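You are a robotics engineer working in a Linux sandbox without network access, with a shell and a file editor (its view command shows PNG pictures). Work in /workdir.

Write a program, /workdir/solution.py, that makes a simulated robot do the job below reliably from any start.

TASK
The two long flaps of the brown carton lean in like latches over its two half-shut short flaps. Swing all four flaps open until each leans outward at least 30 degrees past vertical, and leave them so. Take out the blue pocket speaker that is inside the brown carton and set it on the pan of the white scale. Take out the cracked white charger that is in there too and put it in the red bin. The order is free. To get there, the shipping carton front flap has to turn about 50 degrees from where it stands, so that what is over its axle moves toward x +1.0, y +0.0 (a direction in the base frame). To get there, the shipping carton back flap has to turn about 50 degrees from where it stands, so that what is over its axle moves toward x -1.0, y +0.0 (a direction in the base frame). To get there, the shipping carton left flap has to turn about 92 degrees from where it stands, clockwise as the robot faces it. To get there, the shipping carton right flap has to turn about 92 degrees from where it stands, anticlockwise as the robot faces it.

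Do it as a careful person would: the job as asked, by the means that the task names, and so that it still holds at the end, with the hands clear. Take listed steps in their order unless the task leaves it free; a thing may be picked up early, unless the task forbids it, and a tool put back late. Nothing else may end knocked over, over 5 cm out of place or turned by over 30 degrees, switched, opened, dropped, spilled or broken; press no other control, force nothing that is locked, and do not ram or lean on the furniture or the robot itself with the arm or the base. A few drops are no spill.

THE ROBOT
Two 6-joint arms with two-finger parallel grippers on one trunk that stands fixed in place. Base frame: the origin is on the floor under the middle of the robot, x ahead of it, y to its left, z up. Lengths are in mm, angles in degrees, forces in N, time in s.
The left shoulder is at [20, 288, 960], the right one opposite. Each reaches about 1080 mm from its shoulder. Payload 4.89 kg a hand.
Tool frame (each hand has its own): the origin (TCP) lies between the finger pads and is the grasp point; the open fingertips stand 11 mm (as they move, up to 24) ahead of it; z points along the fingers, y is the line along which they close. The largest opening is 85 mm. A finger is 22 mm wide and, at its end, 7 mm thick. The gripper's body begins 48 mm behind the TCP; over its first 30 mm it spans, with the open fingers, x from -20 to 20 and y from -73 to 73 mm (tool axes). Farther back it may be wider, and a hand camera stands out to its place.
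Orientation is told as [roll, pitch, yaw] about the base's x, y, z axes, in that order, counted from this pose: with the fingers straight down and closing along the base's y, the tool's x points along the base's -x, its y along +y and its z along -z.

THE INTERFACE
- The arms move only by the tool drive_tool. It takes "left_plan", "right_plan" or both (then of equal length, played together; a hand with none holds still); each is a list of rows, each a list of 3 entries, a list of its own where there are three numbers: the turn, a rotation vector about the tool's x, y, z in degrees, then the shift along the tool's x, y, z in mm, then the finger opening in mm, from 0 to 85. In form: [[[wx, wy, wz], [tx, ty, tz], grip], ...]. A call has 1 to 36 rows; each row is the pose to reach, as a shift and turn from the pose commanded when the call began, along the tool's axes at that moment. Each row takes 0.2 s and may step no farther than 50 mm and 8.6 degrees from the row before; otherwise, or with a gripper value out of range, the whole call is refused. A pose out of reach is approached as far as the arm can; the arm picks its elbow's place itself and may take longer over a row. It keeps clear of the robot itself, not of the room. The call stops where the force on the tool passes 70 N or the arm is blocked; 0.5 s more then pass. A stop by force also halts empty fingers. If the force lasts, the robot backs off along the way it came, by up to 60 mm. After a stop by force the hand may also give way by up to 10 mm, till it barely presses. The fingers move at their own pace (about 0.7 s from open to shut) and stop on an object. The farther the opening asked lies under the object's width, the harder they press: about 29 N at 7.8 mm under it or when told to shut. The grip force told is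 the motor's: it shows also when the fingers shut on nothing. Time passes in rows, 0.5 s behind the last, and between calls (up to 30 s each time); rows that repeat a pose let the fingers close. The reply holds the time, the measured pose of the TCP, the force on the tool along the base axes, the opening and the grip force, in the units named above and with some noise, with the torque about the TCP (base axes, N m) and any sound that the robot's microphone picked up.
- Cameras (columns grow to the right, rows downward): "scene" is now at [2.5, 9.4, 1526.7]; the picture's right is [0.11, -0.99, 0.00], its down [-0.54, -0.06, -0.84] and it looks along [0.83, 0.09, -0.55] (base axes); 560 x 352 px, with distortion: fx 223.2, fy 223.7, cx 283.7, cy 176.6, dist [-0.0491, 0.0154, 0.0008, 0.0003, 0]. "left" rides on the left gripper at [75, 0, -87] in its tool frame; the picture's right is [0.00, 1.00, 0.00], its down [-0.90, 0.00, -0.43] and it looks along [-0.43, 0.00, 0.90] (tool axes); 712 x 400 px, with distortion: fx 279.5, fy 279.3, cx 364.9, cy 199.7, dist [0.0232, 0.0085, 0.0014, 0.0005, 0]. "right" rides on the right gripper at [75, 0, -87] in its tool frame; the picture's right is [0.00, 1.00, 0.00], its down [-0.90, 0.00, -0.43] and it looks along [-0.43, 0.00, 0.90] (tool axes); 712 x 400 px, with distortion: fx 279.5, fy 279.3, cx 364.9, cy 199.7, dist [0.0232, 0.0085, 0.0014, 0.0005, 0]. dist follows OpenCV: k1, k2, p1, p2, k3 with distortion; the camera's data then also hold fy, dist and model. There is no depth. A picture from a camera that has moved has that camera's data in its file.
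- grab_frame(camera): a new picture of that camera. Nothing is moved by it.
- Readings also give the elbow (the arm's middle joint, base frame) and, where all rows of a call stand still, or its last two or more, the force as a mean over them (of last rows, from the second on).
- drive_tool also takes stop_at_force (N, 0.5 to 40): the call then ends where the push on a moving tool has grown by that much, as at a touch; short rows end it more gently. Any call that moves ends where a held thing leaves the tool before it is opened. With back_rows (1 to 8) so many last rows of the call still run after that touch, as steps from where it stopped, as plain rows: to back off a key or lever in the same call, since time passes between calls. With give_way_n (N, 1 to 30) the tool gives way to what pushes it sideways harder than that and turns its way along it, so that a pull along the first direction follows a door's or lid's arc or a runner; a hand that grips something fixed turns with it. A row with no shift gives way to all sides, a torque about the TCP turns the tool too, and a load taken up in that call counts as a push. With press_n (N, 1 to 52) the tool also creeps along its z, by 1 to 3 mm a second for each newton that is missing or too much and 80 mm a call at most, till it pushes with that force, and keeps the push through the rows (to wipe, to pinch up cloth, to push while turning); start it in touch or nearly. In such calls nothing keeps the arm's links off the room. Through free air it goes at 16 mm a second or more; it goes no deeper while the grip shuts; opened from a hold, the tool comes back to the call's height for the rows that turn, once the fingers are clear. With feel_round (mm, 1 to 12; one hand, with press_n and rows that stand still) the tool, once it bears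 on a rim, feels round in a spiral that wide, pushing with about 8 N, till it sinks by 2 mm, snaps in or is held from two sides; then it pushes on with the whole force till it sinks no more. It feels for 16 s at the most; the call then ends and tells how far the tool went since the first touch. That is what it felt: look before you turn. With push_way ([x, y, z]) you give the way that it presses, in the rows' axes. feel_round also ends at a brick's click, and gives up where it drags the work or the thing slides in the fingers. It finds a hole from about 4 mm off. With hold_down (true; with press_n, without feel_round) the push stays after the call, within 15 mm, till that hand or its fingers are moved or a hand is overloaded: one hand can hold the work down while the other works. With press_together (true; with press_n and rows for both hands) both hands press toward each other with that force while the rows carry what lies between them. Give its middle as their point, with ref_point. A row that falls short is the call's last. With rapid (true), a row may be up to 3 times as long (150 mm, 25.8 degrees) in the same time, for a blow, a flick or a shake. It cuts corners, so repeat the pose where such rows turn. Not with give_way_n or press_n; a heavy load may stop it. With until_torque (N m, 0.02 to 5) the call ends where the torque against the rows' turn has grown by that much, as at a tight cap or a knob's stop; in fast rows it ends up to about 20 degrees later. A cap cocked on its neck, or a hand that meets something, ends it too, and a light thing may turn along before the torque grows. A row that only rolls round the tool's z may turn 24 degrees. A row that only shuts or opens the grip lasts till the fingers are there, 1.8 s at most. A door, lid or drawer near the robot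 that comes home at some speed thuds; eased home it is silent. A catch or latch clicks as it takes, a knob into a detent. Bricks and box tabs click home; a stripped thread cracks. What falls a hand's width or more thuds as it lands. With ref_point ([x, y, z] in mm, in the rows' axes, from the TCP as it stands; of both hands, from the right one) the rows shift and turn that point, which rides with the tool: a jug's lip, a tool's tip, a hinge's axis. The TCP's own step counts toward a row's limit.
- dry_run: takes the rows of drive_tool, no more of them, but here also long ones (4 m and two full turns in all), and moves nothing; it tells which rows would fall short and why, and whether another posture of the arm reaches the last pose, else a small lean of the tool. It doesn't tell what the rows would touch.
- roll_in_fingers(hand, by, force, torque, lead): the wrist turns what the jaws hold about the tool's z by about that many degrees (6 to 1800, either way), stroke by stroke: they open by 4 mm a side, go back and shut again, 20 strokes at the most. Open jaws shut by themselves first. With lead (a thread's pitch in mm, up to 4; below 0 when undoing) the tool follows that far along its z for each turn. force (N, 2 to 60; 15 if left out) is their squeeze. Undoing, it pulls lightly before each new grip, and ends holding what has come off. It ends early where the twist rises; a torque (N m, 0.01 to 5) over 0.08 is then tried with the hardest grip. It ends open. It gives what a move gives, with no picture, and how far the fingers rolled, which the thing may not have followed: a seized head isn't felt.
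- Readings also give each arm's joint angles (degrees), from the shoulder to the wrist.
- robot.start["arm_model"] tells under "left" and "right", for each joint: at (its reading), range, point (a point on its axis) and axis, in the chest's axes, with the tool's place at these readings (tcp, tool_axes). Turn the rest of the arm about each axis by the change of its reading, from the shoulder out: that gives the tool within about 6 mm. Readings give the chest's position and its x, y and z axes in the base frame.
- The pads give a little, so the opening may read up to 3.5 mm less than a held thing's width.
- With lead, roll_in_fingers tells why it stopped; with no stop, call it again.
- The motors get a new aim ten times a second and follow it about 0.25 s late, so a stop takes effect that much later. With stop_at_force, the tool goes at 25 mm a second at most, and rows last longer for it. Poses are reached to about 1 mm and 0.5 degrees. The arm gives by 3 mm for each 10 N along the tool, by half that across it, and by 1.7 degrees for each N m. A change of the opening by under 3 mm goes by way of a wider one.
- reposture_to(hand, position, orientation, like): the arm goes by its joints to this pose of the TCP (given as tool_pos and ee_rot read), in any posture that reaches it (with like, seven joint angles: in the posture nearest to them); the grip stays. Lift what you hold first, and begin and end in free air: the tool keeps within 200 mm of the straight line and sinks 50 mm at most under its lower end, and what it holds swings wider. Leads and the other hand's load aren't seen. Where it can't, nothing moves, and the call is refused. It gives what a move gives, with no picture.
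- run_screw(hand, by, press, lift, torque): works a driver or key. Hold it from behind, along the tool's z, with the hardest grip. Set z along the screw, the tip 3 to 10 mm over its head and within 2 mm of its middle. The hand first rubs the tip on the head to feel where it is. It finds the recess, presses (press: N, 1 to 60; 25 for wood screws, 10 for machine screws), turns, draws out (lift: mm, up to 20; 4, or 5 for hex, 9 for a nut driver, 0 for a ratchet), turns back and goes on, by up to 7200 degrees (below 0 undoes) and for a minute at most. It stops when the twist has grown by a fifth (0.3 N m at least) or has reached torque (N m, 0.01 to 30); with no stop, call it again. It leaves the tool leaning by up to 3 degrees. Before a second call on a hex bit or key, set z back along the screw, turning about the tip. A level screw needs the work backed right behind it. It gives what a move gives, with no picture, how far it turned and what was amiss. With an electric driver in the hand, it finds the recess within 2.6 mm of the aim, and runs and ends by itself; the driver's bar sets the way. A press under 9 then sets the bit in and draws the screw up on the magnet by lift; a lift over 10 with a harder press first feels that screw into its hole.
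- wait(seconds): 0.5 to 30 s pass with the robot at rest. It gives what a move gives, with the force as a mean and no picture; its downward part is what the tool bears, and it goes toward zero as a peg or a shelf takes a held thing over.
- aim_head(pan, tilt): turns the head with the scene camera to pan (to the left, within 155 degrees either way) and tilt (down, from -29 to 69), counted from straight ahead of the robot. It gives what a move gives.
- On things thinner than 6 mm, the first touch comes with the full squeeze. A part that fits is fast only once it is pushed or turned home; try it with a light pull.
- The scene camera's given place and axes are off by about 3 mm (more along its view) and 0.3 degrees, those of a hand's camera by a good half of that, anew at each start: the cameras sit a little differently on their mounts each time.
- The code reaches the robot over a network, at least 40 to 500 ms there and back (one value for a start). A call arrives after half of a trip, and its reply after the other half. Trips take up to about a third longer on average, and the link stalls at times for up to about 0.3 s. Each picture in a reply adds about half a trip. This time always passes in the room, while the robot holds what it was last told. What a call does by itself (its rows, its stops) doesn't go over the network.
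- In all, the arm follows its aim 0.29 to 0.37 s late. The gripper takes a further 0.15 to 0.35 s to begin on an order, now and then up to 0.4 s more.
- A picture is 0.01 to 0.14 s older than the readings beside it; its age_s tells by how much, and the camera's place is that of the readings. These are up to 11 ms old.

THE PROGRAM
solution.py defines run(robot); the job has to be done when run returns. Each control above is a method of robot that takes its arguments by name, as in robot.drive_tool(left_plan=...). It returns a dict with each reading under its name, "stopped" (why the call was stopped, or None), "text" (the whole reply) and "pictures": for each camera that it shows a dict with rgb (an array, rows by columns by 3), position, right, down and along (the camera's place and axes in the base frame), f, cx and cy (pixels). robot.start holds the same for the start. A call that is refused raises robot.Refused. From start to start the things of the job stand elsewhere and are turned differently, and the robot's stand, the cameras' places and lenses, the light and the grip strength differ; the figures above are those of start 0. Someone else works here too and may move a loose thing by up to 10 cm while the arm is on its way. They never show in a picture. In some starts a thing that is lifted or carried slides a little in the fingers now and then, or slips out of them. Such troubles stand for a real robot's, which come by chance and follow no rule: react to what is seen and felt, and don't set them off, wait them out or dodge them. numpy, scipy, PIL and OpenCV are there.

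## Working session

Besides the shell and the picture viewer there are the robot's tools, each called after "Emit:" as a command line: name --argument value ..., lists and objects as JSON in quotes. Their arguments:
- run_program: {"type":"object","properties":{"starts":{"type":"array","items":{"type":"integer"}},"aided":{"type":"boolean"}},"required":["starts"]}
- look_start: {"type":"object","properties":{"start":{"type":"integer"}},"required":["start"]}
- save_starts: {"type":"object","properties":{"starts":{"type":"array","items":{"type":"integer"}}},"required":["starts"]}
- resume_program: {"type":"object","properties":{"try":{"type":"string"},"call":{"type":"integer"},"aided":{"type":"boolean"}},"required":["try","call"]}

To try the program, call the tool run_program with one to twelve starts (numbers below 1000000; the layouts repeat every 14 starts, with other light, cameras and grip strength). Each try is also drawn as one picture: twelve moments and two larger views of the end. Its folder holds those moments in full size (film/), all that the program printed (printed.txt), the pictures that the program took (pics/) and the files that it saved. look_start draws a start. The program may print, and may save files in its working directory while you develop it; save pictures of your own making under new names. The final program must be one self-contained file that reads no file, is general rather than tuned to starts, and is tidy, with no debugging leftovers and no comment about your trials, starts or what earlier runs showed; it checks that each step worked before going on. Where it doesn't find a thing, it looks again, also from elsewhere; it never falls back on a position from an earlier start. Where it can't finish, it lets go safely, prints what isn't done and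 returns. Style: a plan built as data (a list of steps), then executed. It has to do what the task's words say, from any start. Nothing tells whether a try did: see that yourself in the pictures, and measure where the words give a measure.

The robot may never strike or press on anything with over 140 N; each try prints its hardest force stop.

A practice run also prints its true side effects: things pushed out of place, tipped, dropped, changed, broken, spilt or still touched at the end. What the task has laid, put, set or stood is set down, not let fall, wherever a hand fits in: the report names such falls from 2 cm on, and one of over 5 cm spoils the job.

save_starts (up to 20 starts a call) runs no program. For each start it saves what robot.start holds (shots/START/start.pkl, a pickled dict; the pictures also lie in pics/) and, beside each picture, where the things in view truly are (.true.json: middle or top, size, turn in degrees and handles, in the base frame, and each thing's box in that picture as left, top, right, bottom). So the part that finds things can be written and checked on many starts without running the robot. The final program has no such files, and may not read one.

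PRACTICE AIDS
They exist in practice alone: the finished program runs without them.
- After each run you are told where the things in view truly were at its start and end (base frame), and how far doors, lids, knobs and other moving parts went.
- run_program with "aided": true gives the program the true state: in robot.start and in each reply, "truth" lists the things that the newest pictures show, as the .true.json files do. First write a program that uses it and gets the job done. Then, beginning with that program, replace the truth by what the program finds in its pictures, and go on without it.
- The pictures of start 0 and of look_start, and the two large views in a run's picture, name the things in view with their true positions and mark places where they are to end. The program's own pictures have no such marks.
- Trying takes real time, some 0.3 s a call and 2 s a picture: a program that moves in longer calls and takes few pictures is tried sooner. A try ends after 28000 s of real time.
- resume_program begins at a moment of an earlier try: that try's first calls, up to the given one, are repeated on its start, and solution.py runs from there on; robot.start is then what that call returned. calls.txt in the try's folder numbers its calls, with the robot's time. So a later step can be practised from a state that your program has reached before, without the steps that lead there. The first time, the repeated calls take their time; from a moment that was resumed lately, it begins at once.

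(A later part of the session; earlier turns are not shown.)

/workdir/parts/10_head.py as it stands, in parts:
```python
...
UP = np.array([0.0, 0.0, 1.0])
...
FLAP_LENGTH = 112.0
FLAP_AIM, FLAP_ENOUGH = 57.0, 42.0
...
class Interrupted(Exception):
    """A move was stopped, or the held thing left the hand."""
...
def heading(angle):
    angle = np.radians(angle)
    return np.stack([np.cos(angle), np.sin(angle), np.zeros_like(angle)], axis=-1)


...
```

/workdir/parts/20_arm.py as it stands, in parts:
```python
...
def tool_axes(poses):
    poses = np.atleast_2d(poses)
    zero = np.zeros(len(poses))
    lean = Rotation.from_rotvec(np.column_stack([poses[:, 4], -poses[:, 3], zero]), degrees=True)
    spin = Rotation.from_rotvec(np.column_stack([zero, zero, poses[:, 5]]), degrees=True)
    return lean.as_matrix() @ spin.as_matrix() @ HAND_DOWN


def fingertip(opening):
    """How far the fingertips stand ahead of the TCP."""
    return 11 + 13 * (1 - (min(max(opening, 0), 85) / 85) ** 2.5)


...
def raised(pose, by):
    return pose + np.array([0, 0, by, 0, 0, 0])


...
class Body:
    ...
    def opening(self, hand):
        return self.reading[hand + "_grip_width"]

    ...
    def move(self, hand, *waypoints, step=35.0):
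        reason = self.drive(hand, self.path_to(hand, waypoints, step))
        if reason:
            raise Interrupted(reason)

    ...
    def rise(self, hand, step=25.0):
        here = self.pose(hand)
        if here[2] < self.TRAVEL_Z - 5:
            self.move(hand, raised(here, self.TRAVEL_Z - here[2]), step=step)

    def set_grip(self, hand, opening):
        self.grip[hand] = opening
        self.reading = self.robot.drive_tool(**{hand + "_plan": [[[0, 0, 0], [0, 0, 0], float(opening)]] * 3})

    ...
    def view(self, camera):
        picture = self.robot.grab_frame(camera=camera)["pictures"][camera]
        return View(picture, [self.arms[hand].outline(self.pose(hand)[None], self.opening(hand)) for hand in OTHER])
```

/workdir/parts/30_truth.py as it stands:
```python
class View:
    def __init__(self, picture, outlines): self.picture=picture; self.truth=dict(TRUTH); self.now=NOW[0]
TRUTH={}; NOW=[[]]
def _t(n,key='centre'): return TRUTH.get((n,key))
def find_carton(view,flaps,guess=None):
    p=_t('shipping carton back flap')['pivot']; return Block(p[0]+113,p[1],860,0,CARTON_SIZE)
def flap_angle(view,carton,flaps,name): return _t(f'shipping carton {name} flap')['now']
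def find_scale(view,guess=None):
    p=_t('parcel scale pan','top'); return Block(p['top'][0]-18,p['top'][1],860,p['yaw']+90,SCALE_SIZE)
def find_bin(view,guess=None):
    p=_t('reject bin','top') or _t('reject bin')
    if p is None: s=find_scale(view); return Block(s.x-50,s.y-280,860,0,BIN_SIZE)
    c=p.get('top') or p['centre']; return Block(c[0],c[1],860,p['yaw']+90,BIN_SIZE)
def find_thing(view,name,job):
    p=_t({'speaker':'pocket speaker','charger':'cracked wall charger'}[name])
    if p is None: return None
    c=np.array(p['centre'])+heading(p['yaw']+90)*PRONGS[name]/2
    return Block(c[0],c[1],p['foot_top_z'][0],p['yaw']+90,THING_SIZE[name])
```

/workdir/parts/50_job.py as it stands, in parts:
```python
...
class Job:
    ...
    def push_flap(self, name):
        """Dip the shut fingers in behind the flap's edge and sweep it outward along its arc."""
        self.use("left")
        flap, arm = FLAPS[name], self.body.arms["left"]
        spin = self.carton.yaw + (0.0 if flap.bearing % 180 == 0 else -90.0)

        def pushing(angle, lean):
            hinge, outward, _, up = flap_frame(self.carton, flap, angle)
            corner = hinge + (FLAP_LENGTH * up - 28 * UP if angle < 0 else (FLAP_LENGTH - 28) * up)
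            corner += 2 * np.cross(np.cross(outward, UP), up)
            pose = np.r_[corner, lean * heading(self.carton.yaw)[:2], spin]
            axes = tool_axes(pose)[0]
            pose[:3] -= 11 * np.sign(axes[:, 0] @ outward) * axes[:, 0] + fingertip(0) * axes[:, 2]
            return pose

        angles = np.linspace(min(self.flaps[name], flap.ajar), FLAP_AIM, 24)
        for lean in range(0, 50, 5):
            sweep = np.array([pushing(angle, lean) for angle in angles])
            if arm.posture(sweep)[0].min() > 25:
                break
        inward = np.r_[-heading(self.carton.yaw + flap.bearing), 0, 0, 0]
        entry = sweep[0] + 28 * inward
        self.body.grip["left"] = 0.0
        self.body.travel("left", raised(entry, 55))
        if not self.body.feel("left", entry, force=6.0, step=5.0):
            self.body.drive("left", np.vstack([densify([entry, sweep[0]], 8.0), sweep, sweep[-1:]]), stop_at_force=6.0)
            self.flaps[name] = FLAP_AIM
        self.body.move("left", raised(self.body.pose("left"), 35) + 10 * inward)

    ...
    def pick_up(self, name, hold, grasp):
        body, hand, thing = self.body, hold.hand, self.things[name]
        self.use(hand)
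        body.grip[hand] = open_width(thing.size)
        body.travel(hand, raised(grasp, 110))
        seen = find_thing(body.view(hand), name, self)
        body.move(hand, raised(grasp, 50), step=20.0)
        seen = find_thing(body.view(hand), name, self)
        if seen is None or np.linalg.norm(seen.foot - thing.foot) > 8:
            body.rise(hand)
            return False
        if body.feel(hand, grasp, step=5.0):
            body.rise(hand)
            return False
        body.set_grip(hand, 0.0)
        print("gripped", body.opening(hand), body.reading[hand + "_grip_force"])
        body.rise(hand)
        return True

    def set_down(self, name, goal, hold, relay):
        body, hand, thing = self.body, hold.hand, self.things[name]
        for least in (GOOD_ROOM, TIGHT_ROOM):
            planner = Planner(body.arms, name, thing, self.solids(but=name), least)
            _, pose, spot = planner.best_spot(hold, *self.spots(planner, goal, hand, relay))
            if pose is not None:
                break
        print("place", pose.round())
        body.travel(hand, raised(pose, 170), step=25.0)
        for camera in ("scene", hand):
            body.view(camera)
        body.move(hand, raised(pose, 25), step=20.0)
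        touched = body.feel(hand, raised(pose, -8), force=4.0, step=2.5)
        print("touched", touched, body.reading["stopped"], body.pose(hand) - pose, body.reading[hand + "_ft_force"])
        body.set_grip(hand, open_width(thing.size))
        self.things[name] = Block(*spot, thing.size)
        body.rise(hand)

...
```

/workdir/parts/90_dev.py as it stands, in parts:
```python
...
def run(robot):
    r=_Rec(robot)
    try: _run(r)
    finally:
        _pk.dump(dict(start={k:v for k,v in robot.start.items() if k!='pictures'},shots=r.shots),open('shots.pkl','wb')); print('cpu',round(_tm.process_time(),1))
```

View /workdir/view/a.png

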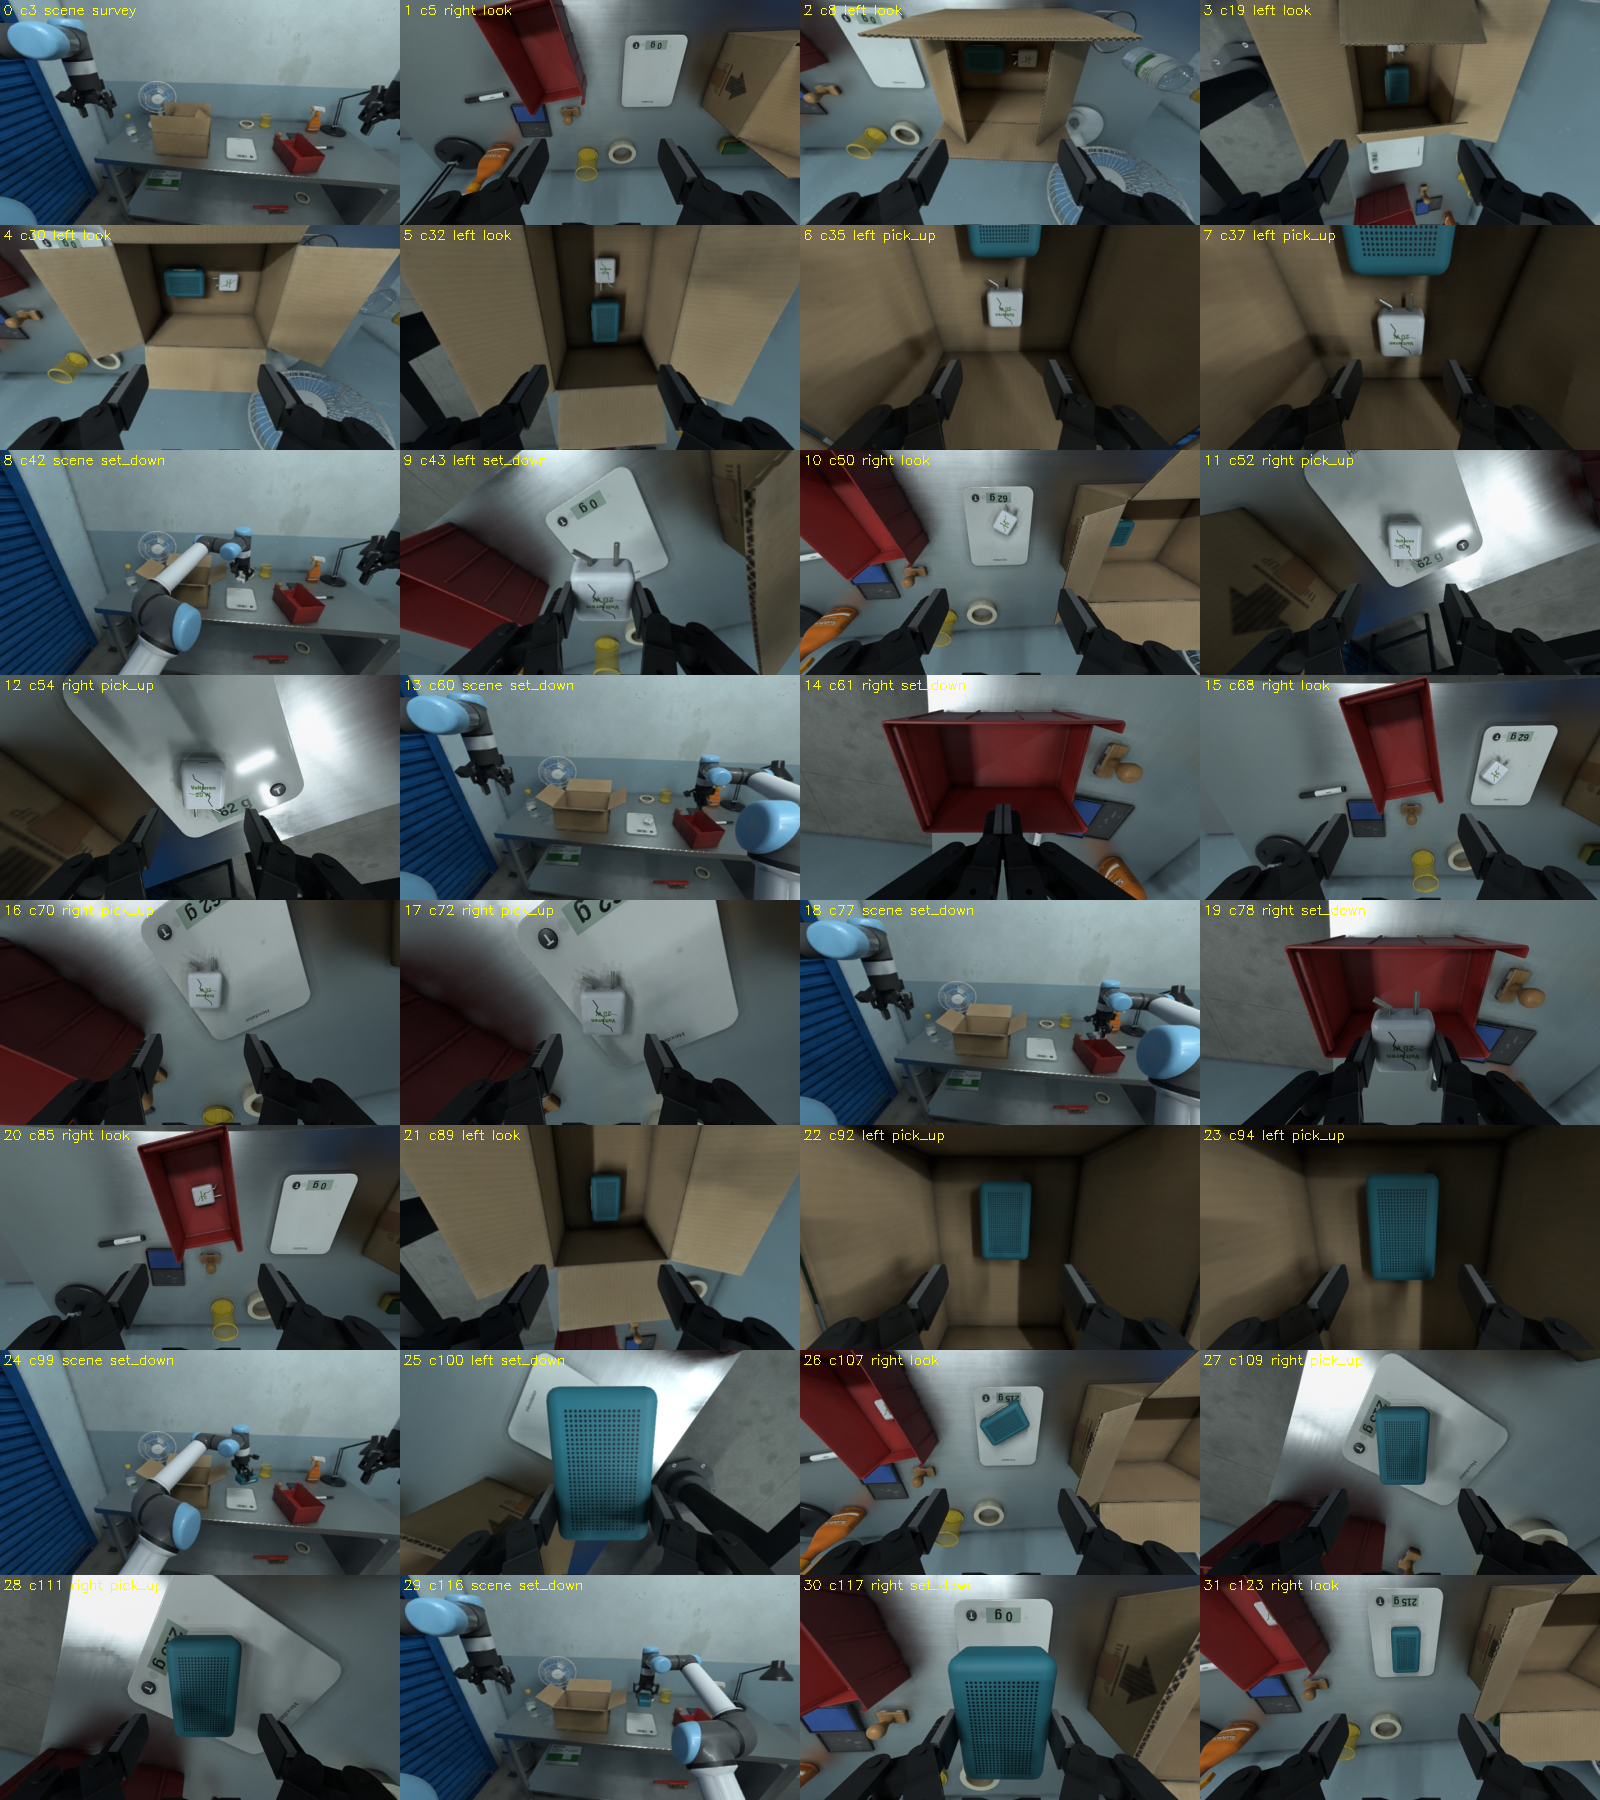

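```bash
cd /workdir; cut -c1-260 runs/004_start4/printed.txt | awk '$1>=44 && $1<=68 || /choose|gripped|interr/' | head -30; python3 -c "
import pickle
for s in pickle.load(open('runs/004_start4/shots.pkl','rb'))['shots'][4:18]:
    print(s['call'],[(t['centre'],t['yaw']) for t in s['truth'] if 'charger' in t['name']])
"; grep -n -i 'push_flap' runs/004_start4/printed.txt | cut -c1-200 | head -9
```

```text
choose charger Hold(hand='left', tilt=np.float64(-10.0), shift=0.0) [850. 301. 899.   0.  10.  90.] True
gripped 45.8 21.4
  44 147.2 move/set_down/bring left [813.3, -90.8, 936.0] [-0.1, -10.2, -30.1] F [0.4, 0.6, 0.0] g 45.8  
  45 150.8 feel/set_down/bring left [813.7, -90.8, 911.2] [0.3, -9.9, -30.2] F [0.4, 0.8, 0.8] g 45.8 stopped in row 14 (left hand): the force on the tool changed by as much as was asked; the commanded pose now lies on the row's line, as far along as the tool 
  46 152.8 set_down/bring/run left [813.7, -90.8, 911.2] [0.3, -9.9, -30.2] F [-0.4, 0.1, -0.2] g 66.1  
  47 156.2 move/rise/set_down left [714.1, -90.6, 1186.9] [0.3, -10.0, -30.2] F [-0.5, 0.0, -0.5] g 66.1  
  48 161.7 move/travel/park left [428.4, 419.0, 1301.1] [-0.1, 0.4, 0.2] F [0.4, -0.1, -0.3] g 66.3  
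  49 166.4 move/travel/point_at right [773.3, -110.2, 1206.1] [3.1, -7.2, -0.2] F [0.1, -0.6, 0.2] g 84.9  
choose charger Hold(hand='right', tilt=np.float64(-5.0), shift=0.0) [817. -93. 911.  -4.   2. 150.] False
  51 176.2 move/travel/pick_up right [818.5, -93.1, 1020.5] [-0.1, -5.0, 149.9] F [0.3, 0.3, 0.3] g 66.2  
  53 178.3 move/pick_up/bring right [816.3, -93.2, 960.5] [-0.2, -5.0, 149.9] F [0.5, -0.5, 0.6] g 65.8  
  55 181.8 feel/pick_up/bring right [816.6, -93.1, 911.5] [-0.2, -5.0, 149.9] F [-0.7, 0.3, -0.1] g 66.3  
  56 184.1 pick_up/bring/run right [816.7, -93.2, 911.6] [-0.1, -4.9, 150.0] F [-1.0, -0.5, -0.1] g 0.0  
gripped 0.0 16.8
  57 187.5 move/rise/pick_up right [745.9, -92.2, 1186.2] [-0.1, -4.9, 150.0] F [0.5, -0.1, -0.1] g 0.0  
  58 195.6 move/travel/set_down right [778.6, -340.8, 1184.1] [-2.7, -2.7, -43.5] F [0.7, 0.2, 0.0] g 0.0  
  59 199.2 move/travel/set_down right [781.8, -385.1, 1067.3] [-0.1, -5.1, -77.9] F [-0.8, -0.7, 0.5] g 0.0  
  62 202.8 move/set_down/bring right [780.5, -385.7, 922.5] [-0.1, -5.1, -77.9] F [0.1, -0.1, 0.5] g 0.0  
  63 206.7 feel/set_down/bring right [781.3, -385.0, 888.8] [0.4, -5.1, -78.4] F [-1.0, 0.3, -0.6] g 0.0  
  64 209.1 set_down/bring/run right [781.4, -385.0, 889.0] [0.4, -5.1, -78.4] F [-0.1, 0.6, -0.3] g 65.4  
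  65 212.6 move/rise/set_down right [782.2, -384.9, 1184.6] [0.4, -5.1, -78.4] F [-1.5, -0.2, 0.1] g 65.4  
  66 217.3 move/travel/point_at right [781.7, -387.0, 1194.4] [0.1, 0.1, 0.0] F [-0.3, -0.3, -0.1] g 65.4  
  67 219.2 look/locate/bring right [781.8, -387.0, 1194.3] [0.1, 0.1, 0.0] F [0.5, 0.7, -0.1] g 85.1  
choose charger Hold(hand='right', tilt=np.float64(-5.0), shift=0.0) [ 846. -154.  911.    4.   -3.  -31.] False
gripped 45.9 21.8
choose speaker Hold(hand='left', tilt=np.float64(10.0), shift=-24.0) [850. 208. 908.  -0. -10.  90.] True
gripped 68.0 21.9
choose speaker Hold(hand='right', tilt=np.float64(0.0), shift=0.0) [ 815. -118.  921.    0.    0.  -60.] False
gripped 67.9 21.9
30 [([850.0, 294.0, 879.0], 0.0)]
32 [([850.0, 294.0, 879.0], 0.0)]
35 [([850.0, 294.0, 879.0], 0.0)]
37 [([850.0, 294.0, 879.0], 0.0)]
42 [([780.0, -86.0, 1061.0], -120.0)]
43 [([780.0, -86.0, 1061.0], -120.0)]
50 [([808.0, -88.0, 891.0], -120.0)]
52 [([808.0, -88.0, 891.0], -120.0)]
54 [([808.0, -88.0, 891.0], -120.0)]
60 [([839.0, -150.0, 891.0], -121.0)]
61 [([839.0, -150.0, 891.0], -121.0)]
68 [([839.0, -150.0, 891.0], -121.0)]
70 [([839.0, -150.0, 891.0], -121.0)]
72 [([839.0, -150.0, 891.0], -121.0)]
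6:  9 24.2 move/travel/push_flap left [782.9, 241.6, 1198.7] [0.2, -0.1, 0.1] F [0.0, 1.2, -0.2] g 0.1  
7:  10 27.7 feel/push_flap/open_flaps left [784.4, 242.3, 1142.3] [0.2, -0.1, 0.1] F [-0.2, -0.5, -0.4] g 0.1  
8:  11 35.0 push_flap/open_flaps/run left [678.5, 244.6, 1106.3] [-0.3, -0.2, -0.4] F [0.5, 0.0, -0.1] g 0.1  
9:  12 36.4 move/push_flap/open_flaps left [688.7, 244.0, 1141.6] [-0.3, -0.1, -0.4] F [0.1, -0.4, 0.1] g 0.1  
10:  13 40.0 move/travel/push_flap left [902.9, 243.5, 1180.9] [0.1, -39.7, -0.1] F [-0.1, -0.9, 0.8] g 0.1  
11:  14 43.3 feel/push_flap/open_flaps left [905.0, 243.4, 1133.6] [0.1, -40.3, -0.1] F [-0.5, -0.2, 0.0] g 0.1  
12:  15 50.6 push_flap/open_flaps/run left [1008.1, 243.3, 1092.6] [0.1, -39.7, -0.1] F [0.6, 1.1, 0.2] g 0.1  
13:  16 52.2 move/push_flap/open_flaps left [998.3, 243.5, 1128.4] [0.1, -39.8, -0.1] F [0.0, -0.6, -0.1] g 0.1  
16:  20 64.8 move/travel/push_flap left [847.6, 276.0, 1157.8] [5.3, -0.1, -89.9] F [0.7, 1.0, -0.2] g 0.1  
```

```bash
cd /workdir; python3 -c "
import pickle,cv2,numpy as np
S=pickle.load(open('runs/004_start4/shots.pkl','rb'))['shots']
def z(i,cx,cy,r):
    im=S[i]['pic']['rgb'][...,::-1]; return cv2.resize(im[max(cy-r,0):max(cy-r,0)+2*r,cx-r:cx+r],(400,400),interpolation=cv2.INTER_CUBIC)
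cv2.imwrite('view/a.png',np.vstack([np.hstack([z(10,360,130,80),z(11,365,165,80),z(12,365,200,100),z(17,365,200,100)]),np.hstack([z(15,540,150,80),z(5,365,120,80),z(20,365,130,80),z(26,365,130,80)])]))
"
```

```text
(no output)
```

View /workdir/view/a.png

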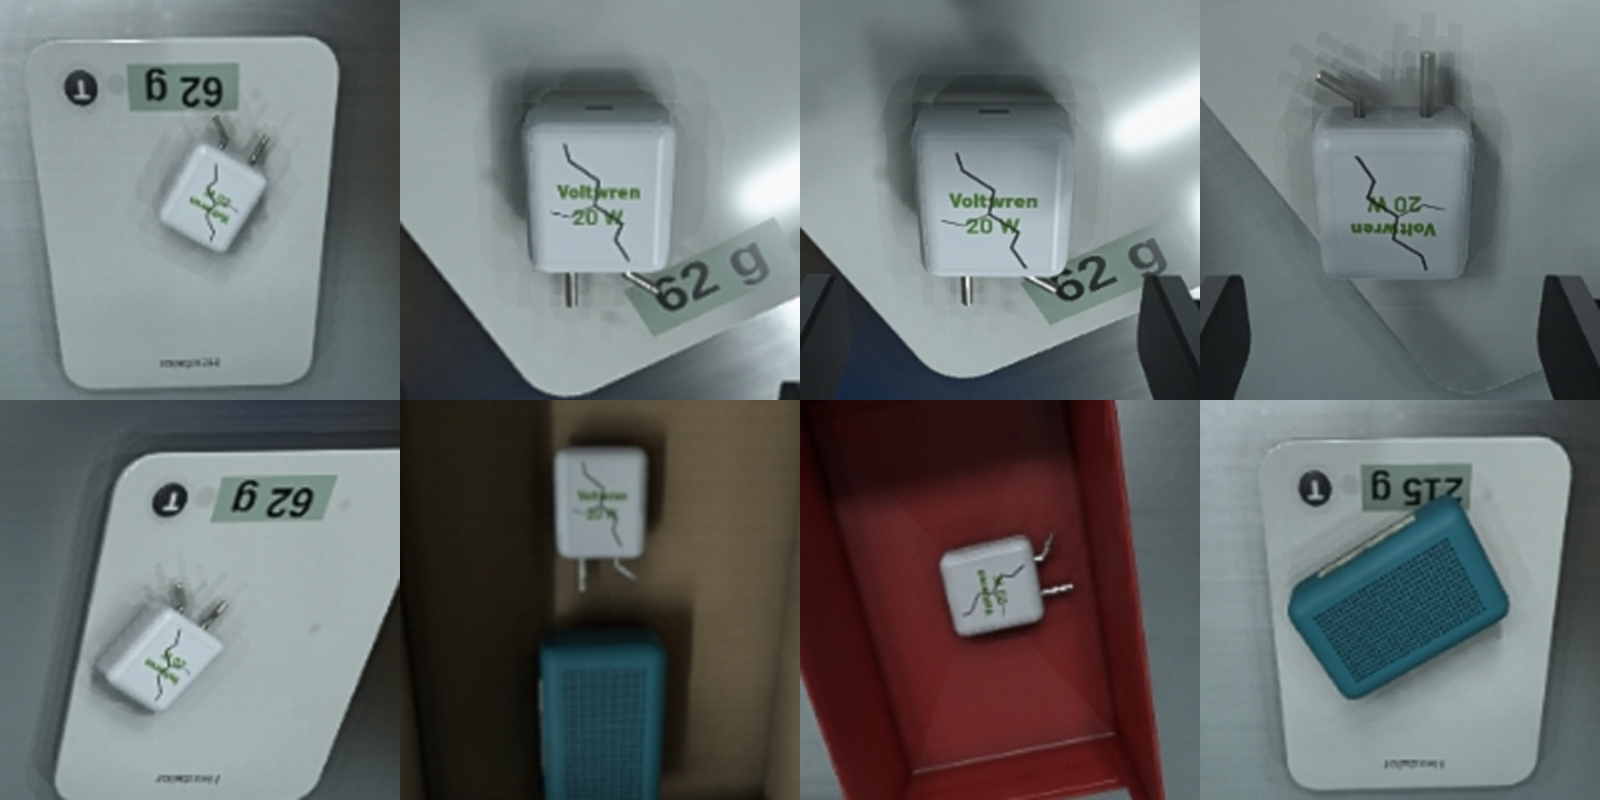

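```bash
cd /workdir; python3 - <<'E'
s=open('parts/50_job.py').read()
s=s.replace('''            corner = hinge + (FLAP_LENGTH * up - 28 * UP if angle < 0 else (FLAP_LENGTH - 28) * up)
            corner += 2 * np.cross(np.cross(outward, UP), up)
            pose = np.r_[corner, lean * heading(self.carton.yaw)[:2], spin]
            axes = tool_axes(pose)[0]
            pose[:3] -= 11 * np.sign(axes[:, 0] @ outward) * axes[:, 0] + fingertip(0) * axes[:, 2]
''','''            touch = hinge + (FLAP_LENGTH * up - 28 * UP if angle < 0 else (FLAP_LENGTH - 28) * up)
            inner_face = np.cross(np.cross(outward, UP), up)
            pose = np.r_[touch, lean * heading(self.carton.yaw)[:2], spin]
            axes = tool_axes(pose)[0]
            pose[:3] += (2 + np.abs(inner_face @ axes) @ (11, 7, 0)) * inner_face - fingertip(0) * axes[:, 2]
''')
s=s.replace('''        body.move(hand, raised(grasp, 50), step=20.0)
        seen = find_thing(body.view(hand), name, self)
''','''        body.move(hand, raised(grasp, 40), step=20.0)
''')
s=s.replace('''        body.set_grip(hand, 0.0)
        print("gripped", body.opening(hand), body.reading[hand + "_grip_force"])
        body.rise(hand)
        return True
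''','''        seen = find_thing(body.view(hand), name, self)
        if seen is None or np.linalg.norm(seen.foot - thing.foot) > 8:
            print("moved", seen)
            body.rise(hand)
            return False
        body.set_grip(hand, 0.0)
        print("gripped", body.opening(hand), body.reading[hand + "_grip_force"])
        if abs(body.opening(hand) - thing.size[1]) > 6:
            raise Interrupted("missed")
        body.rise(hand)
        return True
''')
s=s.replace('''        print("touched", touched, body.reading["stopped"], body.pose(hand) - pose, body.reading[hand + "_ft_force"])''','''        print("touched", touched, (body.pose(hand) - pose)[:3].round(1))''')
s=s.replace('''            self.flaps[name] = FLAP_AIM
''','''            self.flaps[name] = FLAP_AIM
''')
open('parts/50_job.py','w').write(s)
s=open('parts/90_dev.py').read()
s=s.replace("print('cpu',round(_tm.process_time(),1))","print(('cpu %.1f'%_tm.process_time()).ljust(1500))")
open('parts/90_dev.py','w').write(s)
E
cat parts/10_head.py parts/20_arm.py parts/30_truth.py parts/40_plan.py parts/50_job.py parts/90_dev.py > solution.py; python3 -c "import solution"
```

```text
(no output)
```

Emit:
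run_program --starts '[2,3,8,11,12,19]' --aided true

```text
start 2: the program ran to its end; ended at 243 s after 90 calls; force stops 0; side effects: none; picture: runs/005_start2/film.png
truly, at the start (base frame, mm): shipping carton front flap middle [898.0, 300.0, 1091.0], turned to -3.1 degrees (shut -90.0, open 60.0); shipping carton back flap middle [678.0, 300.0, 1091.0], turned to -3.1 degrees (shut -90.0, open 60.0); shipping carton left flap middle [788.0, 187.0, 1070.0], turned to -45.3 degrees (shut -90.0, open 60.0); shipping carton right flap middle [788.0, 413.0, 1070.0], turned to -45.3 degrees (shut -90.0, open 60.0); pocket speaker middle [788.0, 240.0, 889.0], turned 0.0 degrees; parcel scale pan top [802.0, -50.0, 878.0], turned -90.0 degrees
truly, at the end (base frame, mm): shipping carton front flap middle [948.0, 300.0, 1065.0], turned to 57.7 degrees (shut -90.0, open 60.0); shipping carton back flap middle [627.0, 299.0, 1065.0], turned to 58.0 degrees (shut -90.0, open 60.0); shipping carton left flap middle [788.0, 99.0, 1061.0], turned to 56.8 degrees (shut -90.0, open 60.0); shipping carton right flap middle [787.0, 500.0, 1060.0], turned to 58.0 degrees (shut -90.0, open 60.0); pocket speaker middle [800.0, -50.0, 901.0], turned 90.0 degrees; cracked wall charger middle [702.0, -318.0, 877.0], turned -77.0 degrees; reject bin top [722.0, -314.0, 864.0], turned 13.0 degrees
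truly, parts that move: shipping carton front flap turns from -90 (shut) to 60 (open) degrees: -3.1 at the start, -3.1 to 57.7 on the way, 57.7 at the end; shipping carton back flap turns from -90 (shut) to 60 (open) degrees: -3.1 at the start, -3.1 to 58 on the way, 58 at the end; shipping carton left flap turns from -90 (shut) to 60 (open) degrees: -45.3 at the start, -45.8 to 56.8 on the way, 56.8 at the end; shipping carton right flap turns from -90 (shut) to 60 (open) degrees: -45.3 at the start, -45.5 to 58 on the way, 58 at the end; parcel scale tare button slides from 0 (shut) to 2 (open) mm: -0 at the start, -0 to -0 on the way, -0 at the end; rechargeable fan vanes turns from 0 (shut) to 180 (open) degrees: 0 at the start, 0 to 0 on the way, 0 at the end; rechargeable fan speed dial turns from 0 (shut) to 120 (open) degrees: 0 at the start, 0 to 0 on the way, 0 at the end; gum remover bottle trigger turns from 0 (shut) to 20 (open) degrees: -0 at the start, -0 to -0 on the way, -0 at the end
wn/bring left [802.8, -48.6, 943.9] [0.4, 0.2, 0.0] F [0.6, -0.3, -2.7] g 67.9  
  83 222.4 feel/set_down/bring left [801.1, -50.0, 921.7] [0.0, -0.3, 0.0] F [-0.4, 0.3, 1.1] g 67.9 stopped in row 12 (left hand): the force on the tool changed by as much as was asked; the commanded pose now lies on the row's line, as far along as the tool got 
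touched True [-0.9  0.   1.1]
  84 224.1 set_down/bring/run left [801.1, -50.0, 921.7] [0.0, -0.3, 0.0] F [-0.4, 0.9, 0.6] g 85.3  
  85 227.1 move/rise/set_down left [678.8, -51.6, 1185.6] [0.0, -0.4, 0.0] F [-0.3, -0.3, 0.5] g 85.3  
  86 232.0 move/travel/park left [427.8, 419.1, 1302.2] [-0.2, 0.3, 0.4] F [0.5, -0.1, -0.7] g 85.3  
  87 236.5 move/travel/point_at right [760.0, -73.3, 1203.9] [3.8, -7.1, -0.5] F [1.2, -0.2, -1.0] g 84.9  
  89 238.4 move/travel/park left [431.1, 420.5, 1299.9] [0.3, 0.2, -0.1] F [-0.7, -0.5, 0.7] g 85.3  
  90 242.9 move/travel/park right [432.3, -416.9, 1302.4] [-0.2, -0.2, 0.2] F [-0.4, -0.5, -0.5] g 84.9  
cpu 4.0

start 3: the program ran to its end; ended at 275 s after 91 calls; force stops 0; side effects: none; picture: runs/005_start3/film.png
truly, at the start (base frame, mm): shipping carton front flap middle [941.0, 250.0, 1091.0], turned to -3.1 degrees (shut -90.0, open 60.0); shipping carton back flap middle [721.0, 250.0, 1091.0], turned to -3.1 degrees (shut -90.0, open 60.0); shipping carton left flap middle [831.0, 137.0, 1070.0], turned to -45.3 degrees (shut -90.0, open 60.0); shipping carton right flap middle [831.0, 363.0, 1070.0], turned to -45.3 degrees (shut -90.0, open 60.0); pocket speaker middle [831.0, 190.0, 889.0], turned 0.0 degrees; parcel scale pan top [845.0, -100.0, 878.0], turned -90.0 degrees
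truly, at the end (base frame, mm): shipping carton front flap middle [991.0, 246.0, 1065.0], turned to 57.6 degrees (shut -90.0, open 60.0); shipping carton back flap middle [669.0, 244.0, 1064.0], turned to 58.8 degrees (shut -90.0, open 60.0); shipping carton left flap middle [831.0, 46.0, 1062.0], turned to 55.6 degrees (shut -90.0, open 60.0); shipping carton right flap middle [829.0, 445.0, 1062.0], turned to 56.6 degrees (shut -90.0, open 60.0); pocket speaker middle [846.0, -101.0, 901.0], turned 45.0 degrees; cracked wall charger middle [732.0, -431.0, 877.0], turned -87.0 degrees
truly, parts that move: shipping carton front flap turns from -90 (shut) to 60 (open) degrees: -3.1 at the start, -3.1 to 57.6 on the way, 57.6 at the end; shipping carton back flap turns from -90 (shut) to 60 (open) degrees: -3.1 at the start, -3.1 to 58.8 on the way, 58.8 at the end; shipping carton left flap turns from -90 (shut) to 60 (open) degrees: -45.3 at the start, -45.8 to 55.6 on the way, 55.6 at the end; shipping carton right flap turns from -90 (shut) to 60 (open) degrees: -45.3 at the start, -45.5 to 56.6 on the way, 56.6 at the end; parcel scale tare button slides from 0 (shut) to 2 (open) mm: -0 at the start, -0 to -0 on the way, -0 at the end; rechargeable fan vanes turns from 0 (shut) to 180 (open) degrees: 0 at the start, 0 to 0 on the way, 0 at the end; rechargeable fan speed dial turns from 0 (shut) to 120 (open) degrees: 0 at the start, 0 to 0 on the way, 0 at the end
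ring left [826.2, -81.3, 945.3] [0.0, 10.0, 135.5] F [-0.3, 0.6, -1.4] g 68.1  
  84 250.4 feel/set_down/bring left [827.2, -82.7, 921.6] [0.0, 9.9, 135.0] F [0.9, -0.4, -1.7] g 68.1 stopped in row 13 (left hand): the force on the tool changed by as much as was asked; the commanded pose now lies on the row's line, as far along as the tool got 
touched True [-0.  -0.5  1.1]
  85 252.6 set_down/bring/run left [828.1, -82.9, 921.6] [0.0, 9.9, 135.0] F [-0.3, -0.1, -0.1] g 85.2  
  86 256.0 move/rise/set_down left [718.2, -83.0, 1183.7] [0.0, 9.9, 135.0] F [-0.5, 0.0, -1.3] g 85.2  
  87 262.9 move/travel/park left [429.4, 420.9, 1300.2] [0.1, -0.1, 0.0] F [0.4, 0.4, -0.5] g 85.2  
  88 267.7 move/travel/point_at right [792.4, -123.2, 1203.0] [3.7, -9.3, -0.4] F [-0.1, 0.6, -0.7] g 85.0  
  90 270.3 move/travel/park left [430.6, 420.9, 1300.3] [0.1, -0.1, 0.0] F [-0.4, 0.3, -0.3] g 85.2  
  91 275.1 move/travel/park right [431.9, -417.6, 1299.8] [0.1, 0.1, 0.1] F [0.5, 0.6, 0.3] g 85.0  
cpu 4.5

start 8: the program crashed; ended at 143 s after 42 calls; force stops 0; side effects: none; picture: runs/005_start8/film.png
truly, at the start (base frame, mm): shipping carton front flap middle [960.0, 359.0, 1091.0], turned to -3.1 degrees (shut -90.0, open 60.0); shipping carton back flap middle [740.0, 359.0, 1091.0], turned to -3.1 degrees (shut -90.0, open 60.0); shipping carton left flap middle [850.0, 246.0, 1070.0], turned to -45.3 degrees (shut -90.0, open 60.0); parcel scale pan top [864.0, 9.0, 878.0], turned -90.0 degrees; reject bin top [792.0, -267.0, 864.0], turned -142.0 degrees
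truly, at the end (base frame, mm): shipping carton front flap middle [1010.0, 356.0, 1065.0], turned to 57.4 degrees (shut -90.0, open 60.0); shipping carton back flap middle [689.0, 355.0, 1065.0], turned to 58.1 degrees (shut -90.0, open 60.0); shipping carton left flap middle [851.0, 156.0, 1062.0], turned to 55.7 degrees (shut -90.0, open 60.0); shipping carton right flap middle [849.0, 556.0, 1061.0], turned to 57.3 degrees (shut -90.0, open 60.0); pocket speaker middle [850.0, 296.0, 889.0], turned 0.0 degrees; parcel scale pan top [864.0, 9.0, 878.0], turned -90.0 degrees; cracked wall charger middle [906.0, 398.0, 879.0], turned 3.0 degrees; shipping carton middle [850.0, 355.0, 945.0], turned 90.0 degrees; rechargeable fan vanes middle [1091.0, 606.0, 1125.0], turned to 0.0 degrees (shut 0.0, open 180.0); tumbler middle [776.0, 589.0, 906.0], turned 0.0 degrees; rechargeable fan middle [1131.0, 621.0, 1059.0], turned -70.0 degrees
truly, parts that move: shipping carton front flap turns from -90 (shut) to 60 (open) degrees: -3.1 at the start, -3.1 to 57.4 on the way, 57.4 at the end; shipping carton back flap turns from -90 (shut) to 60 (open) degrees: -3.1 at the start, -3.1 to 58.1 on the way, 58.1 at the end; shipping carton left flap turns from -90 (shut) to 60 (open) degrees: -45.3 at the start, -45.7 to 55.7 on the way, 55.7 at the end; parcel scale tare button slides from 0 (shut) to 2 (open) mm: -0 at the start, -0 to -0 on the way, -0 at the end; rechargeable fan vanes turns from 0 (shut) to 180 (open) degrees: 0 at the start, 0 to 0 on the way, 0 at the end; shipping carton right flap turns from -90 (shut) to 60 (open) degrees: -45.3 at the start, -45.5 to 57.3 on the way, 57.3 at the end; rechargeable fan speed dial turns from 0 (shut) to 120 (open)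 degrees: 0 at the start, 0 to 0 on the way, 0 at the end
nt_at left [829.5, 418.6, 1192.4] [3.8, 0.0, -90.4] F [-0.1, -0.2, -0.2] g 66.0  
  40 140.4 move/travel/point_at left [826.7, 415.3, 1195.1] [4.3, 0.0, -89.8] F [1.3, 0.0, 0.3] g 66.0  
  41 142.5 look/locate/bring left [826.6, 415.2, 1195.3] [4.3, 0.0, -89.8] F [-0.2, -0.9, 0.4] g 84.8  
cpu 3.5                                                                                                                                                                                                                                                                                                                                                                                                                                                                                                                                                                                                                                                                                                                                                                                                                                                                                                                                                                                                                                                                                                                                                                                                                                                                                                                                                                                                                                                                                                                                                     
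Traceback (most recent call last):
  File "solution.py", line 749, in run
    try: _run(r)
         ~~~~^^^
  File "solution.py", line 724, in run
    step(job, *arguments)
    ~~~~^^^^^^^^^^^^^^^^^
  File "solution.py", line 651, in bring
    hold, grasp, relay = self.choose(name, goal)
                         ~~~~~~~~~~~^^^^^^^^^^^^
  File "solution.py", line 644, in choose
    raise Stuck(f"there is no room to take the {name}")
<run_path>.Stuck: there is no room to take the charger

start 11: the program ran to its end; ended at 274 s after 111 calls; force stops 0; side effects: none; picture: runs/005_start11/film.png
truly, at the start (base frame, mm): shipping carton front flap middle [792.0, 250.0, 1091.0], turned to -3.1 degrees (shut -90.0, open 60.0); shipping carton back flap middle [572.0, 250.0, 1091.0], turned to -3.1 degrees (shut -90.0, open 60.0); shipping carton left flap middle [682.0, 137.0, 1070.0], turned to -45.3 degrees (shut -90.0, open 60.0); shipping carton right flap middle [682.0, 363.0, 1070.0], turned to -45.3 degrees (shut -90.0, open 60.0); parcel scale pan top [696.0, -100.0, 878.0], turned -90.0 degrees; reject bin top [618.0, -349.0, 864.0], turned 14.0 degrees; parcel scale tare button middle [592.0, -155.0, 879.0], slid to -0.0 (shut 0.0, open 2.0)
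truly, at the end (base frame, mm): shipping carton front flap middle [843.0, 249.0, 1065.0], turned to 57.7 degrees (shut -90.0, open 60.0); shipping carton back flap middle [522.0, 250.0, 1065.0], turned to 57.8 degrees (shut -90.0, open 60.0); shipping carton left flap middle [682.0, 48.0, 1060.0], turned to 58.6 degrees (shut -90.0, open 60.0); shipping carton right flap middle [683.0, 450.0, 1061.0], turned to 57.6 degrees (shut -90.0, open 60.0); pocket speaker middle [695.0, -102.0, 901.0], turned 91.0 degrees; cracked wall charger middle [597.0, -351.0, 877.0], turned -77.0 degrees; reject bin top [618.0, -349.0, 864.0], turned 14.0 degrees; lid middle [688.0, 610.0, 1070.0], turned 0.0 degrees; tumbler middle [608.0, 480.0, 906.0], turned 0.0 degrees; reject bin middle [618.0, -349.0, 922.0], turned 14.0 degrees
truly, parts that move: shipping carton front flap turns from -90 (shut) to 60 (open) degrees: -3.1 at the start, -3.1 to 57.7 on the way, 57.7 at the end; shipping carton back flap turns from -90 (shut) to 60 (open) degrees: -3.1 at the start, -3.1 to 57.8 on the way, 57.8 at the end; shipping carton left flap turns from -90 (shut) to 60 (open) degrees: -45.3 at the start, -45.8 to 58.6 on the way, 58.6 at the end; shipping carton right flap turns from -90 (shut) to 60 (open) degrees: -45.3 at the start, -45.5 to 57.6 on the way, 57.6 at the end; parcel scale tare button slides from 0 (shut) to 2 (open) mm: -0 at the start, -0 to -0 on the way, -0 at the end; rechargeable fan vanes turns from 0 (shut) to 180 (open) degrees: 0 at the start, 0 to 0 on the way, 0 at the end; rechargeable fan speed dial turns from 0 (shut) to 120 (open) degrees: 0 at the start, 0 to 0 on the way, 0 at the end
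bring left [696.4, -99.8, 947.0] [0.0, 0.0, 0.3] F [0.8, 0.6, -2.1] g 67.9  
  104 253.2 feel/set_down/bring left [695.4, -101.4, 922.0] [-0.1, 0.0, 0.3] F [0.2, -0.6, -1.6] g 67.9 stopped in row 13 (left hand): the force on the tool changed by as much as was asked; the commanded pose now lies on the row's line, as far along as the tool got 
touched True [-0.6 -1.4  1.4]
  105 254.9 set_down/bring/run left [695.4, -101.4, 922.0] [0.0, 0.0, 0.3] F [0.4, -1.5, -0.3] g 85.2  
  106 258.0 move/rise/set_down left [636.8, -99.2, 1184.7] [0.0, 0.0, 0.3] F [0.5, -0.7, -0.3] g 85.2  
  107 263.1 move/travel/park left [428.9, 418.9, 1302.2] [0.1, -0.1, -0.2] F [0.2, -0.1, 0.2] g 85.2  
  108 267.4 move/travel/point_at right [695.1, -99.8, 1207.4] [0.0, 0.0, -0.1] F [0.3, 0.1, -0.7] g 85.3  
  110 269.4 move/travel/park left [430.8, 420.0, 1300.0] [0.1, -0.1, -0.2] F [0.3, 0.1, -0.5] g 85.2  
  111 273.7 move/travel/park right [431.4, -420.2, 1303.0] [0.0, 0.0, -0.1] F [0.5, -0.4, 0.6] g 85.3  
cpu 5.2

start 12: the program ran to its end; ended at 245 s after 90 calls; force stops 0; side effects: none; picture: runs/005_start12/film.png
truly, at the start (base frame, mm): shipping carton front flap middle [910.0, 263.0, 1091.0], turned to -3.1 degrees (shut -90.0, open 60.0); shipping carton back flap middle [690.0, 263.0, 1091.0], turned to -3.1 degrees (shut -90.0, open 60.0); shipping carton left flap middle [800.0, 150.0, 1070.0], turned to -45.3 degrees (shut -90.0, open 60.0); shipping carton right flap middle [800.0, 376.0, 1070.0], turned to -45.3 degrees (shut -90.0, open 60.0); pocket speaker middle [800.0, 203.0, 889.0], turned 0.0 degrees; parcel scale pan top [814.0, -87.0, 878.0], turned -90.0 degrees
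truly, at the end (base frame, mm): shipping carton front flap middle [960.0, 262.0, 1065.0], turned to 57.3 degrees (shut -90.0, open 60.0); shipping carton back flap middle [639.0, 262.0, 1065.0], turned to 57.8 degrees (shut -90.0, open 60.0); shipping carton left flap middle [800.0, 62.0, 1062.0], turned to 55.8 degrees (shut -90.0, open 60.0); shipping carton right flap middle [800.0, 463.0, 1061.0], turned to 57.5 degrees (shut -90.0, open 60.0); pocket speaker middle [802.0, -88.0, 901.0], turned 90.0 degrees; cracked wall charger middle [683.0, -357.0, 877.0], turned -135.0 degrees; reject bin top [697.0, -370.0, 864.0], turned -45.0 degrees
truly, parts that move: shipping carton front flap turns from -90 (shut) to 60 (open) degrees: -3.1 at the start, -3.1 to 57.3 on the way, 57.3 at the end; shipping carton back flap turns from -90 (shut) to 60 (open) degrees: -3.1 at the start, -3.1 to 57.8 on the way, 57.8 at the end; shipping carton left flap turns from -90 (shut) to 60 (open) degrees: -45.3 at the start, -45.8 to 55.8 on the way, 55.8 at the end; shipping carton right flap turns from -90 (shut) to 60 (open) degrees: -45.3 at the start, -45.5 to 57.5 on the way, 57.5 at the end; parcel scale tare button slides from 0 (shut) to 2 (open) mm: -0 at the start, -0 to -0 on the way, -0 at the end; rechargeable fan vanes turns from 0 (shut) to 180 (open) degrees: 0 at the start, 0 to 0 on the way, 0 at the end; rechargeable fan speed dial turns from 0 (shut) to 120 (open) degrees: 0 at the start, 0 to 0 on the way, 0 at the end
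t_down/bring left [774.1, -84.5, 945.1] [0.2, -0.2, -0.1] F [0.2, 0.6, -2.1] g 68.0  
  83 223.8 feel/set_down/bring left [778.1, -88.0, 921.2] [0.2, -0.2, -0.1] F [-0.3, -0.1, -2.1] g 68.0 stopped in row 13 (left hand): the force on the tool changed by as much as was asked; the commanded pose now lies on the row's line, as far along as the tool got 
touched True [ 0.1 -1.   0.6]
  84 225.5 set_down/bring/run left [777.3, -88.0, 920.7] [0.2, 0.2, 0.3] F [0.4, 0.3, 0.2] g 85.3  
  85 228.6 move/rise/set_down left [642.0, -87.3, 1184.9] [0.1, 0.1, 0.3] F [-0.7, 0.5, -0.6] g 85.3  
  86 233.8 move/travel/park left [431.6, 421.6, 1298.5] [0.2, 0.0, -0.3] F [0.4, 0.0, 0.1] g 85.3  
  87 238.3 move/travel/point_at right [766.3, -102.2, 1203.7] [2.7, -6.2, 0.0] F [0.0, 0.2, 1.0] g 85.3  
  89 240.2 move/travel/park left [431.0, 420.4, 1300.6] [-0.3, 0.0, 0.2] F [0.1, -0.1, -0.2] g 85.3  
  90 244.7 move/travel/park right [426.9, -420.7, 1299.9] [0.2, -0.4, 0.0] F [-0.6, -0.2, -0.1] g 85.3  
cpu 4.3

start 19: the program ran to its end; ended at 252 s after 90 calls; force stops 0; side effects: none; picture: runs/005_start19/film.png
truly, at the start (base frame, mm): shipping carton front flap middle [860.0, 297.0, 1091.0], turned to -3.1 degrees (shut -90.0, open 60.0); shipping carton back flap middle [640.0, 297.0, 1091.0], turned to -3.1 degrees (shut -90.0, open 60.0); shipping carton left flap middle [750.0, 184.0, 1070.0], turned to -45.3 degrees (shut -90.0, open 60.0); shipping carton right flap middle [750.0, 410.0, 1070.0], turned to -45.3 degrees (shut -90.0, open 60.0); parcel scale pan top [764.0, -53.0, 878.0], turned -90.0 degrees
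truly, at the end (base frame, mm): shipping carton front flap middle [910.0, 297.0, 1066.0], turned to 57.2 degrees (shut -90.0, open 60.0); shipping carton back flap middle [590.0, 296.0, 1065.0], turned to 57.6 degrees (shut -90.0, open 60.0); shipping carton left flap middle [751.0, 96.0, 1060.0], turned to 58.1 degrees (shut -90.0, open 60.0); shipping carton right flap middle [750.0, 497.0, 1060.0], turned to 58.0 degrees (shut -90.0, open 60.0); pocket speaker middle [767.0, -54.0, 901.0], turned 90.0 degrees; cracked wall charger middle [647.0, -360.0, 877.0], turned -106.0 degrees; reject bin top [668.0, -366.0, 864.0], turned 164.0 degrees
truly, parts that move: shipping carton front flap turns from -90 (shut) to 60 (open) degrees: -3.1 at the start, -3.1 to 57.2 on the way, 57.2 at the end; shipping carton back flap turns from -90 (shut) to 60 (open) degrees: -3.1 at the start, -3.1 to 57.6 on the way, 57.6 at the end; shipping carton left flap turns from -90 (shut) to 60 (open) degrees: -45.3 at the start, -45.8 to 58.1 on the way, 58.1 at the end; shipping carton right flap turns from -90 (shut) to 60 (open) degrees: -45.3 at the start, -45.5 to 58 on the way, 58 at the end; parcel scale tare button slides from 0 (shut) to 2 (open) mm: -0 at the start, -0 to -0 on the way, -0 at the end; rechargeable fan vanes turns from 0 (shut) to 180 (open) degrees: 0 at the start, 0 to 0 on the way, 0 at the end; rechargeable fan speed dial turns from 0 (shut) to 120 (open) degrees: 0 at the start, 0 to 0 on the way, 0 at the end; gum remover bottle trigger turns from 0 (shut) to 20 (open) degrees: -0 at the start, -0 to -0 on the way, -0 at the end
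_down/bring left [764.7, -49.9, 944.6] [0.2, -0.2, 0.4] F [0.0, 0.9, -2.9] g 68.0  
  83 229.9 feel/set_down/bring left [767.2, -53.5, 920.8] [0.2, -0.2, -0.1] F [0.1, 0.2, -1.8] g 68.0 stopped in row 13 (left hand): the force on the tool changed by as much as was asked; the commanded pose now lies on the row's line, as far along as the tool got 
touched True [ 3.2 -0.5  0.2]
  84 231.7 set_down/bring/run left [766.1, -53.5, 920.9] [0.3, -0.2, -0.1] F [-0.1, -0.5, 0.0] g 85.3  
  85 234.9 move/rise/set_down left [676.5, -51.9, 1188.4] [0.2, 0.1, -0.1] F [-0.3, 0.2, 0.3] g 85.3  
  86 239.9 move/travel/park left [430.7, 419.9, 1293.5] [-0.1, 0.1, -0.1] F [0.6, 0.0, 0.8] g 85.3  
  87 244.6 move/travel/point_at right [738.4, -64.0, 1207.2] [2.4, -4.2, -0.2] F [0.5, -0.5, 0.4] g 85.1  
  89 246.9 move/travel/park left [429.5, 419.8, 1300.2] [-0.1, 0.1, -0.1] F [-0.6, 0.5, 0.2] g 85.3  
  90 251.5 move/travel/park right [429.0, -422.8, 1299.7] [0.2, -0.1, 0.2] F [-0.4, 0.4, 0.3] g 85.1  
cpu 4.1
```

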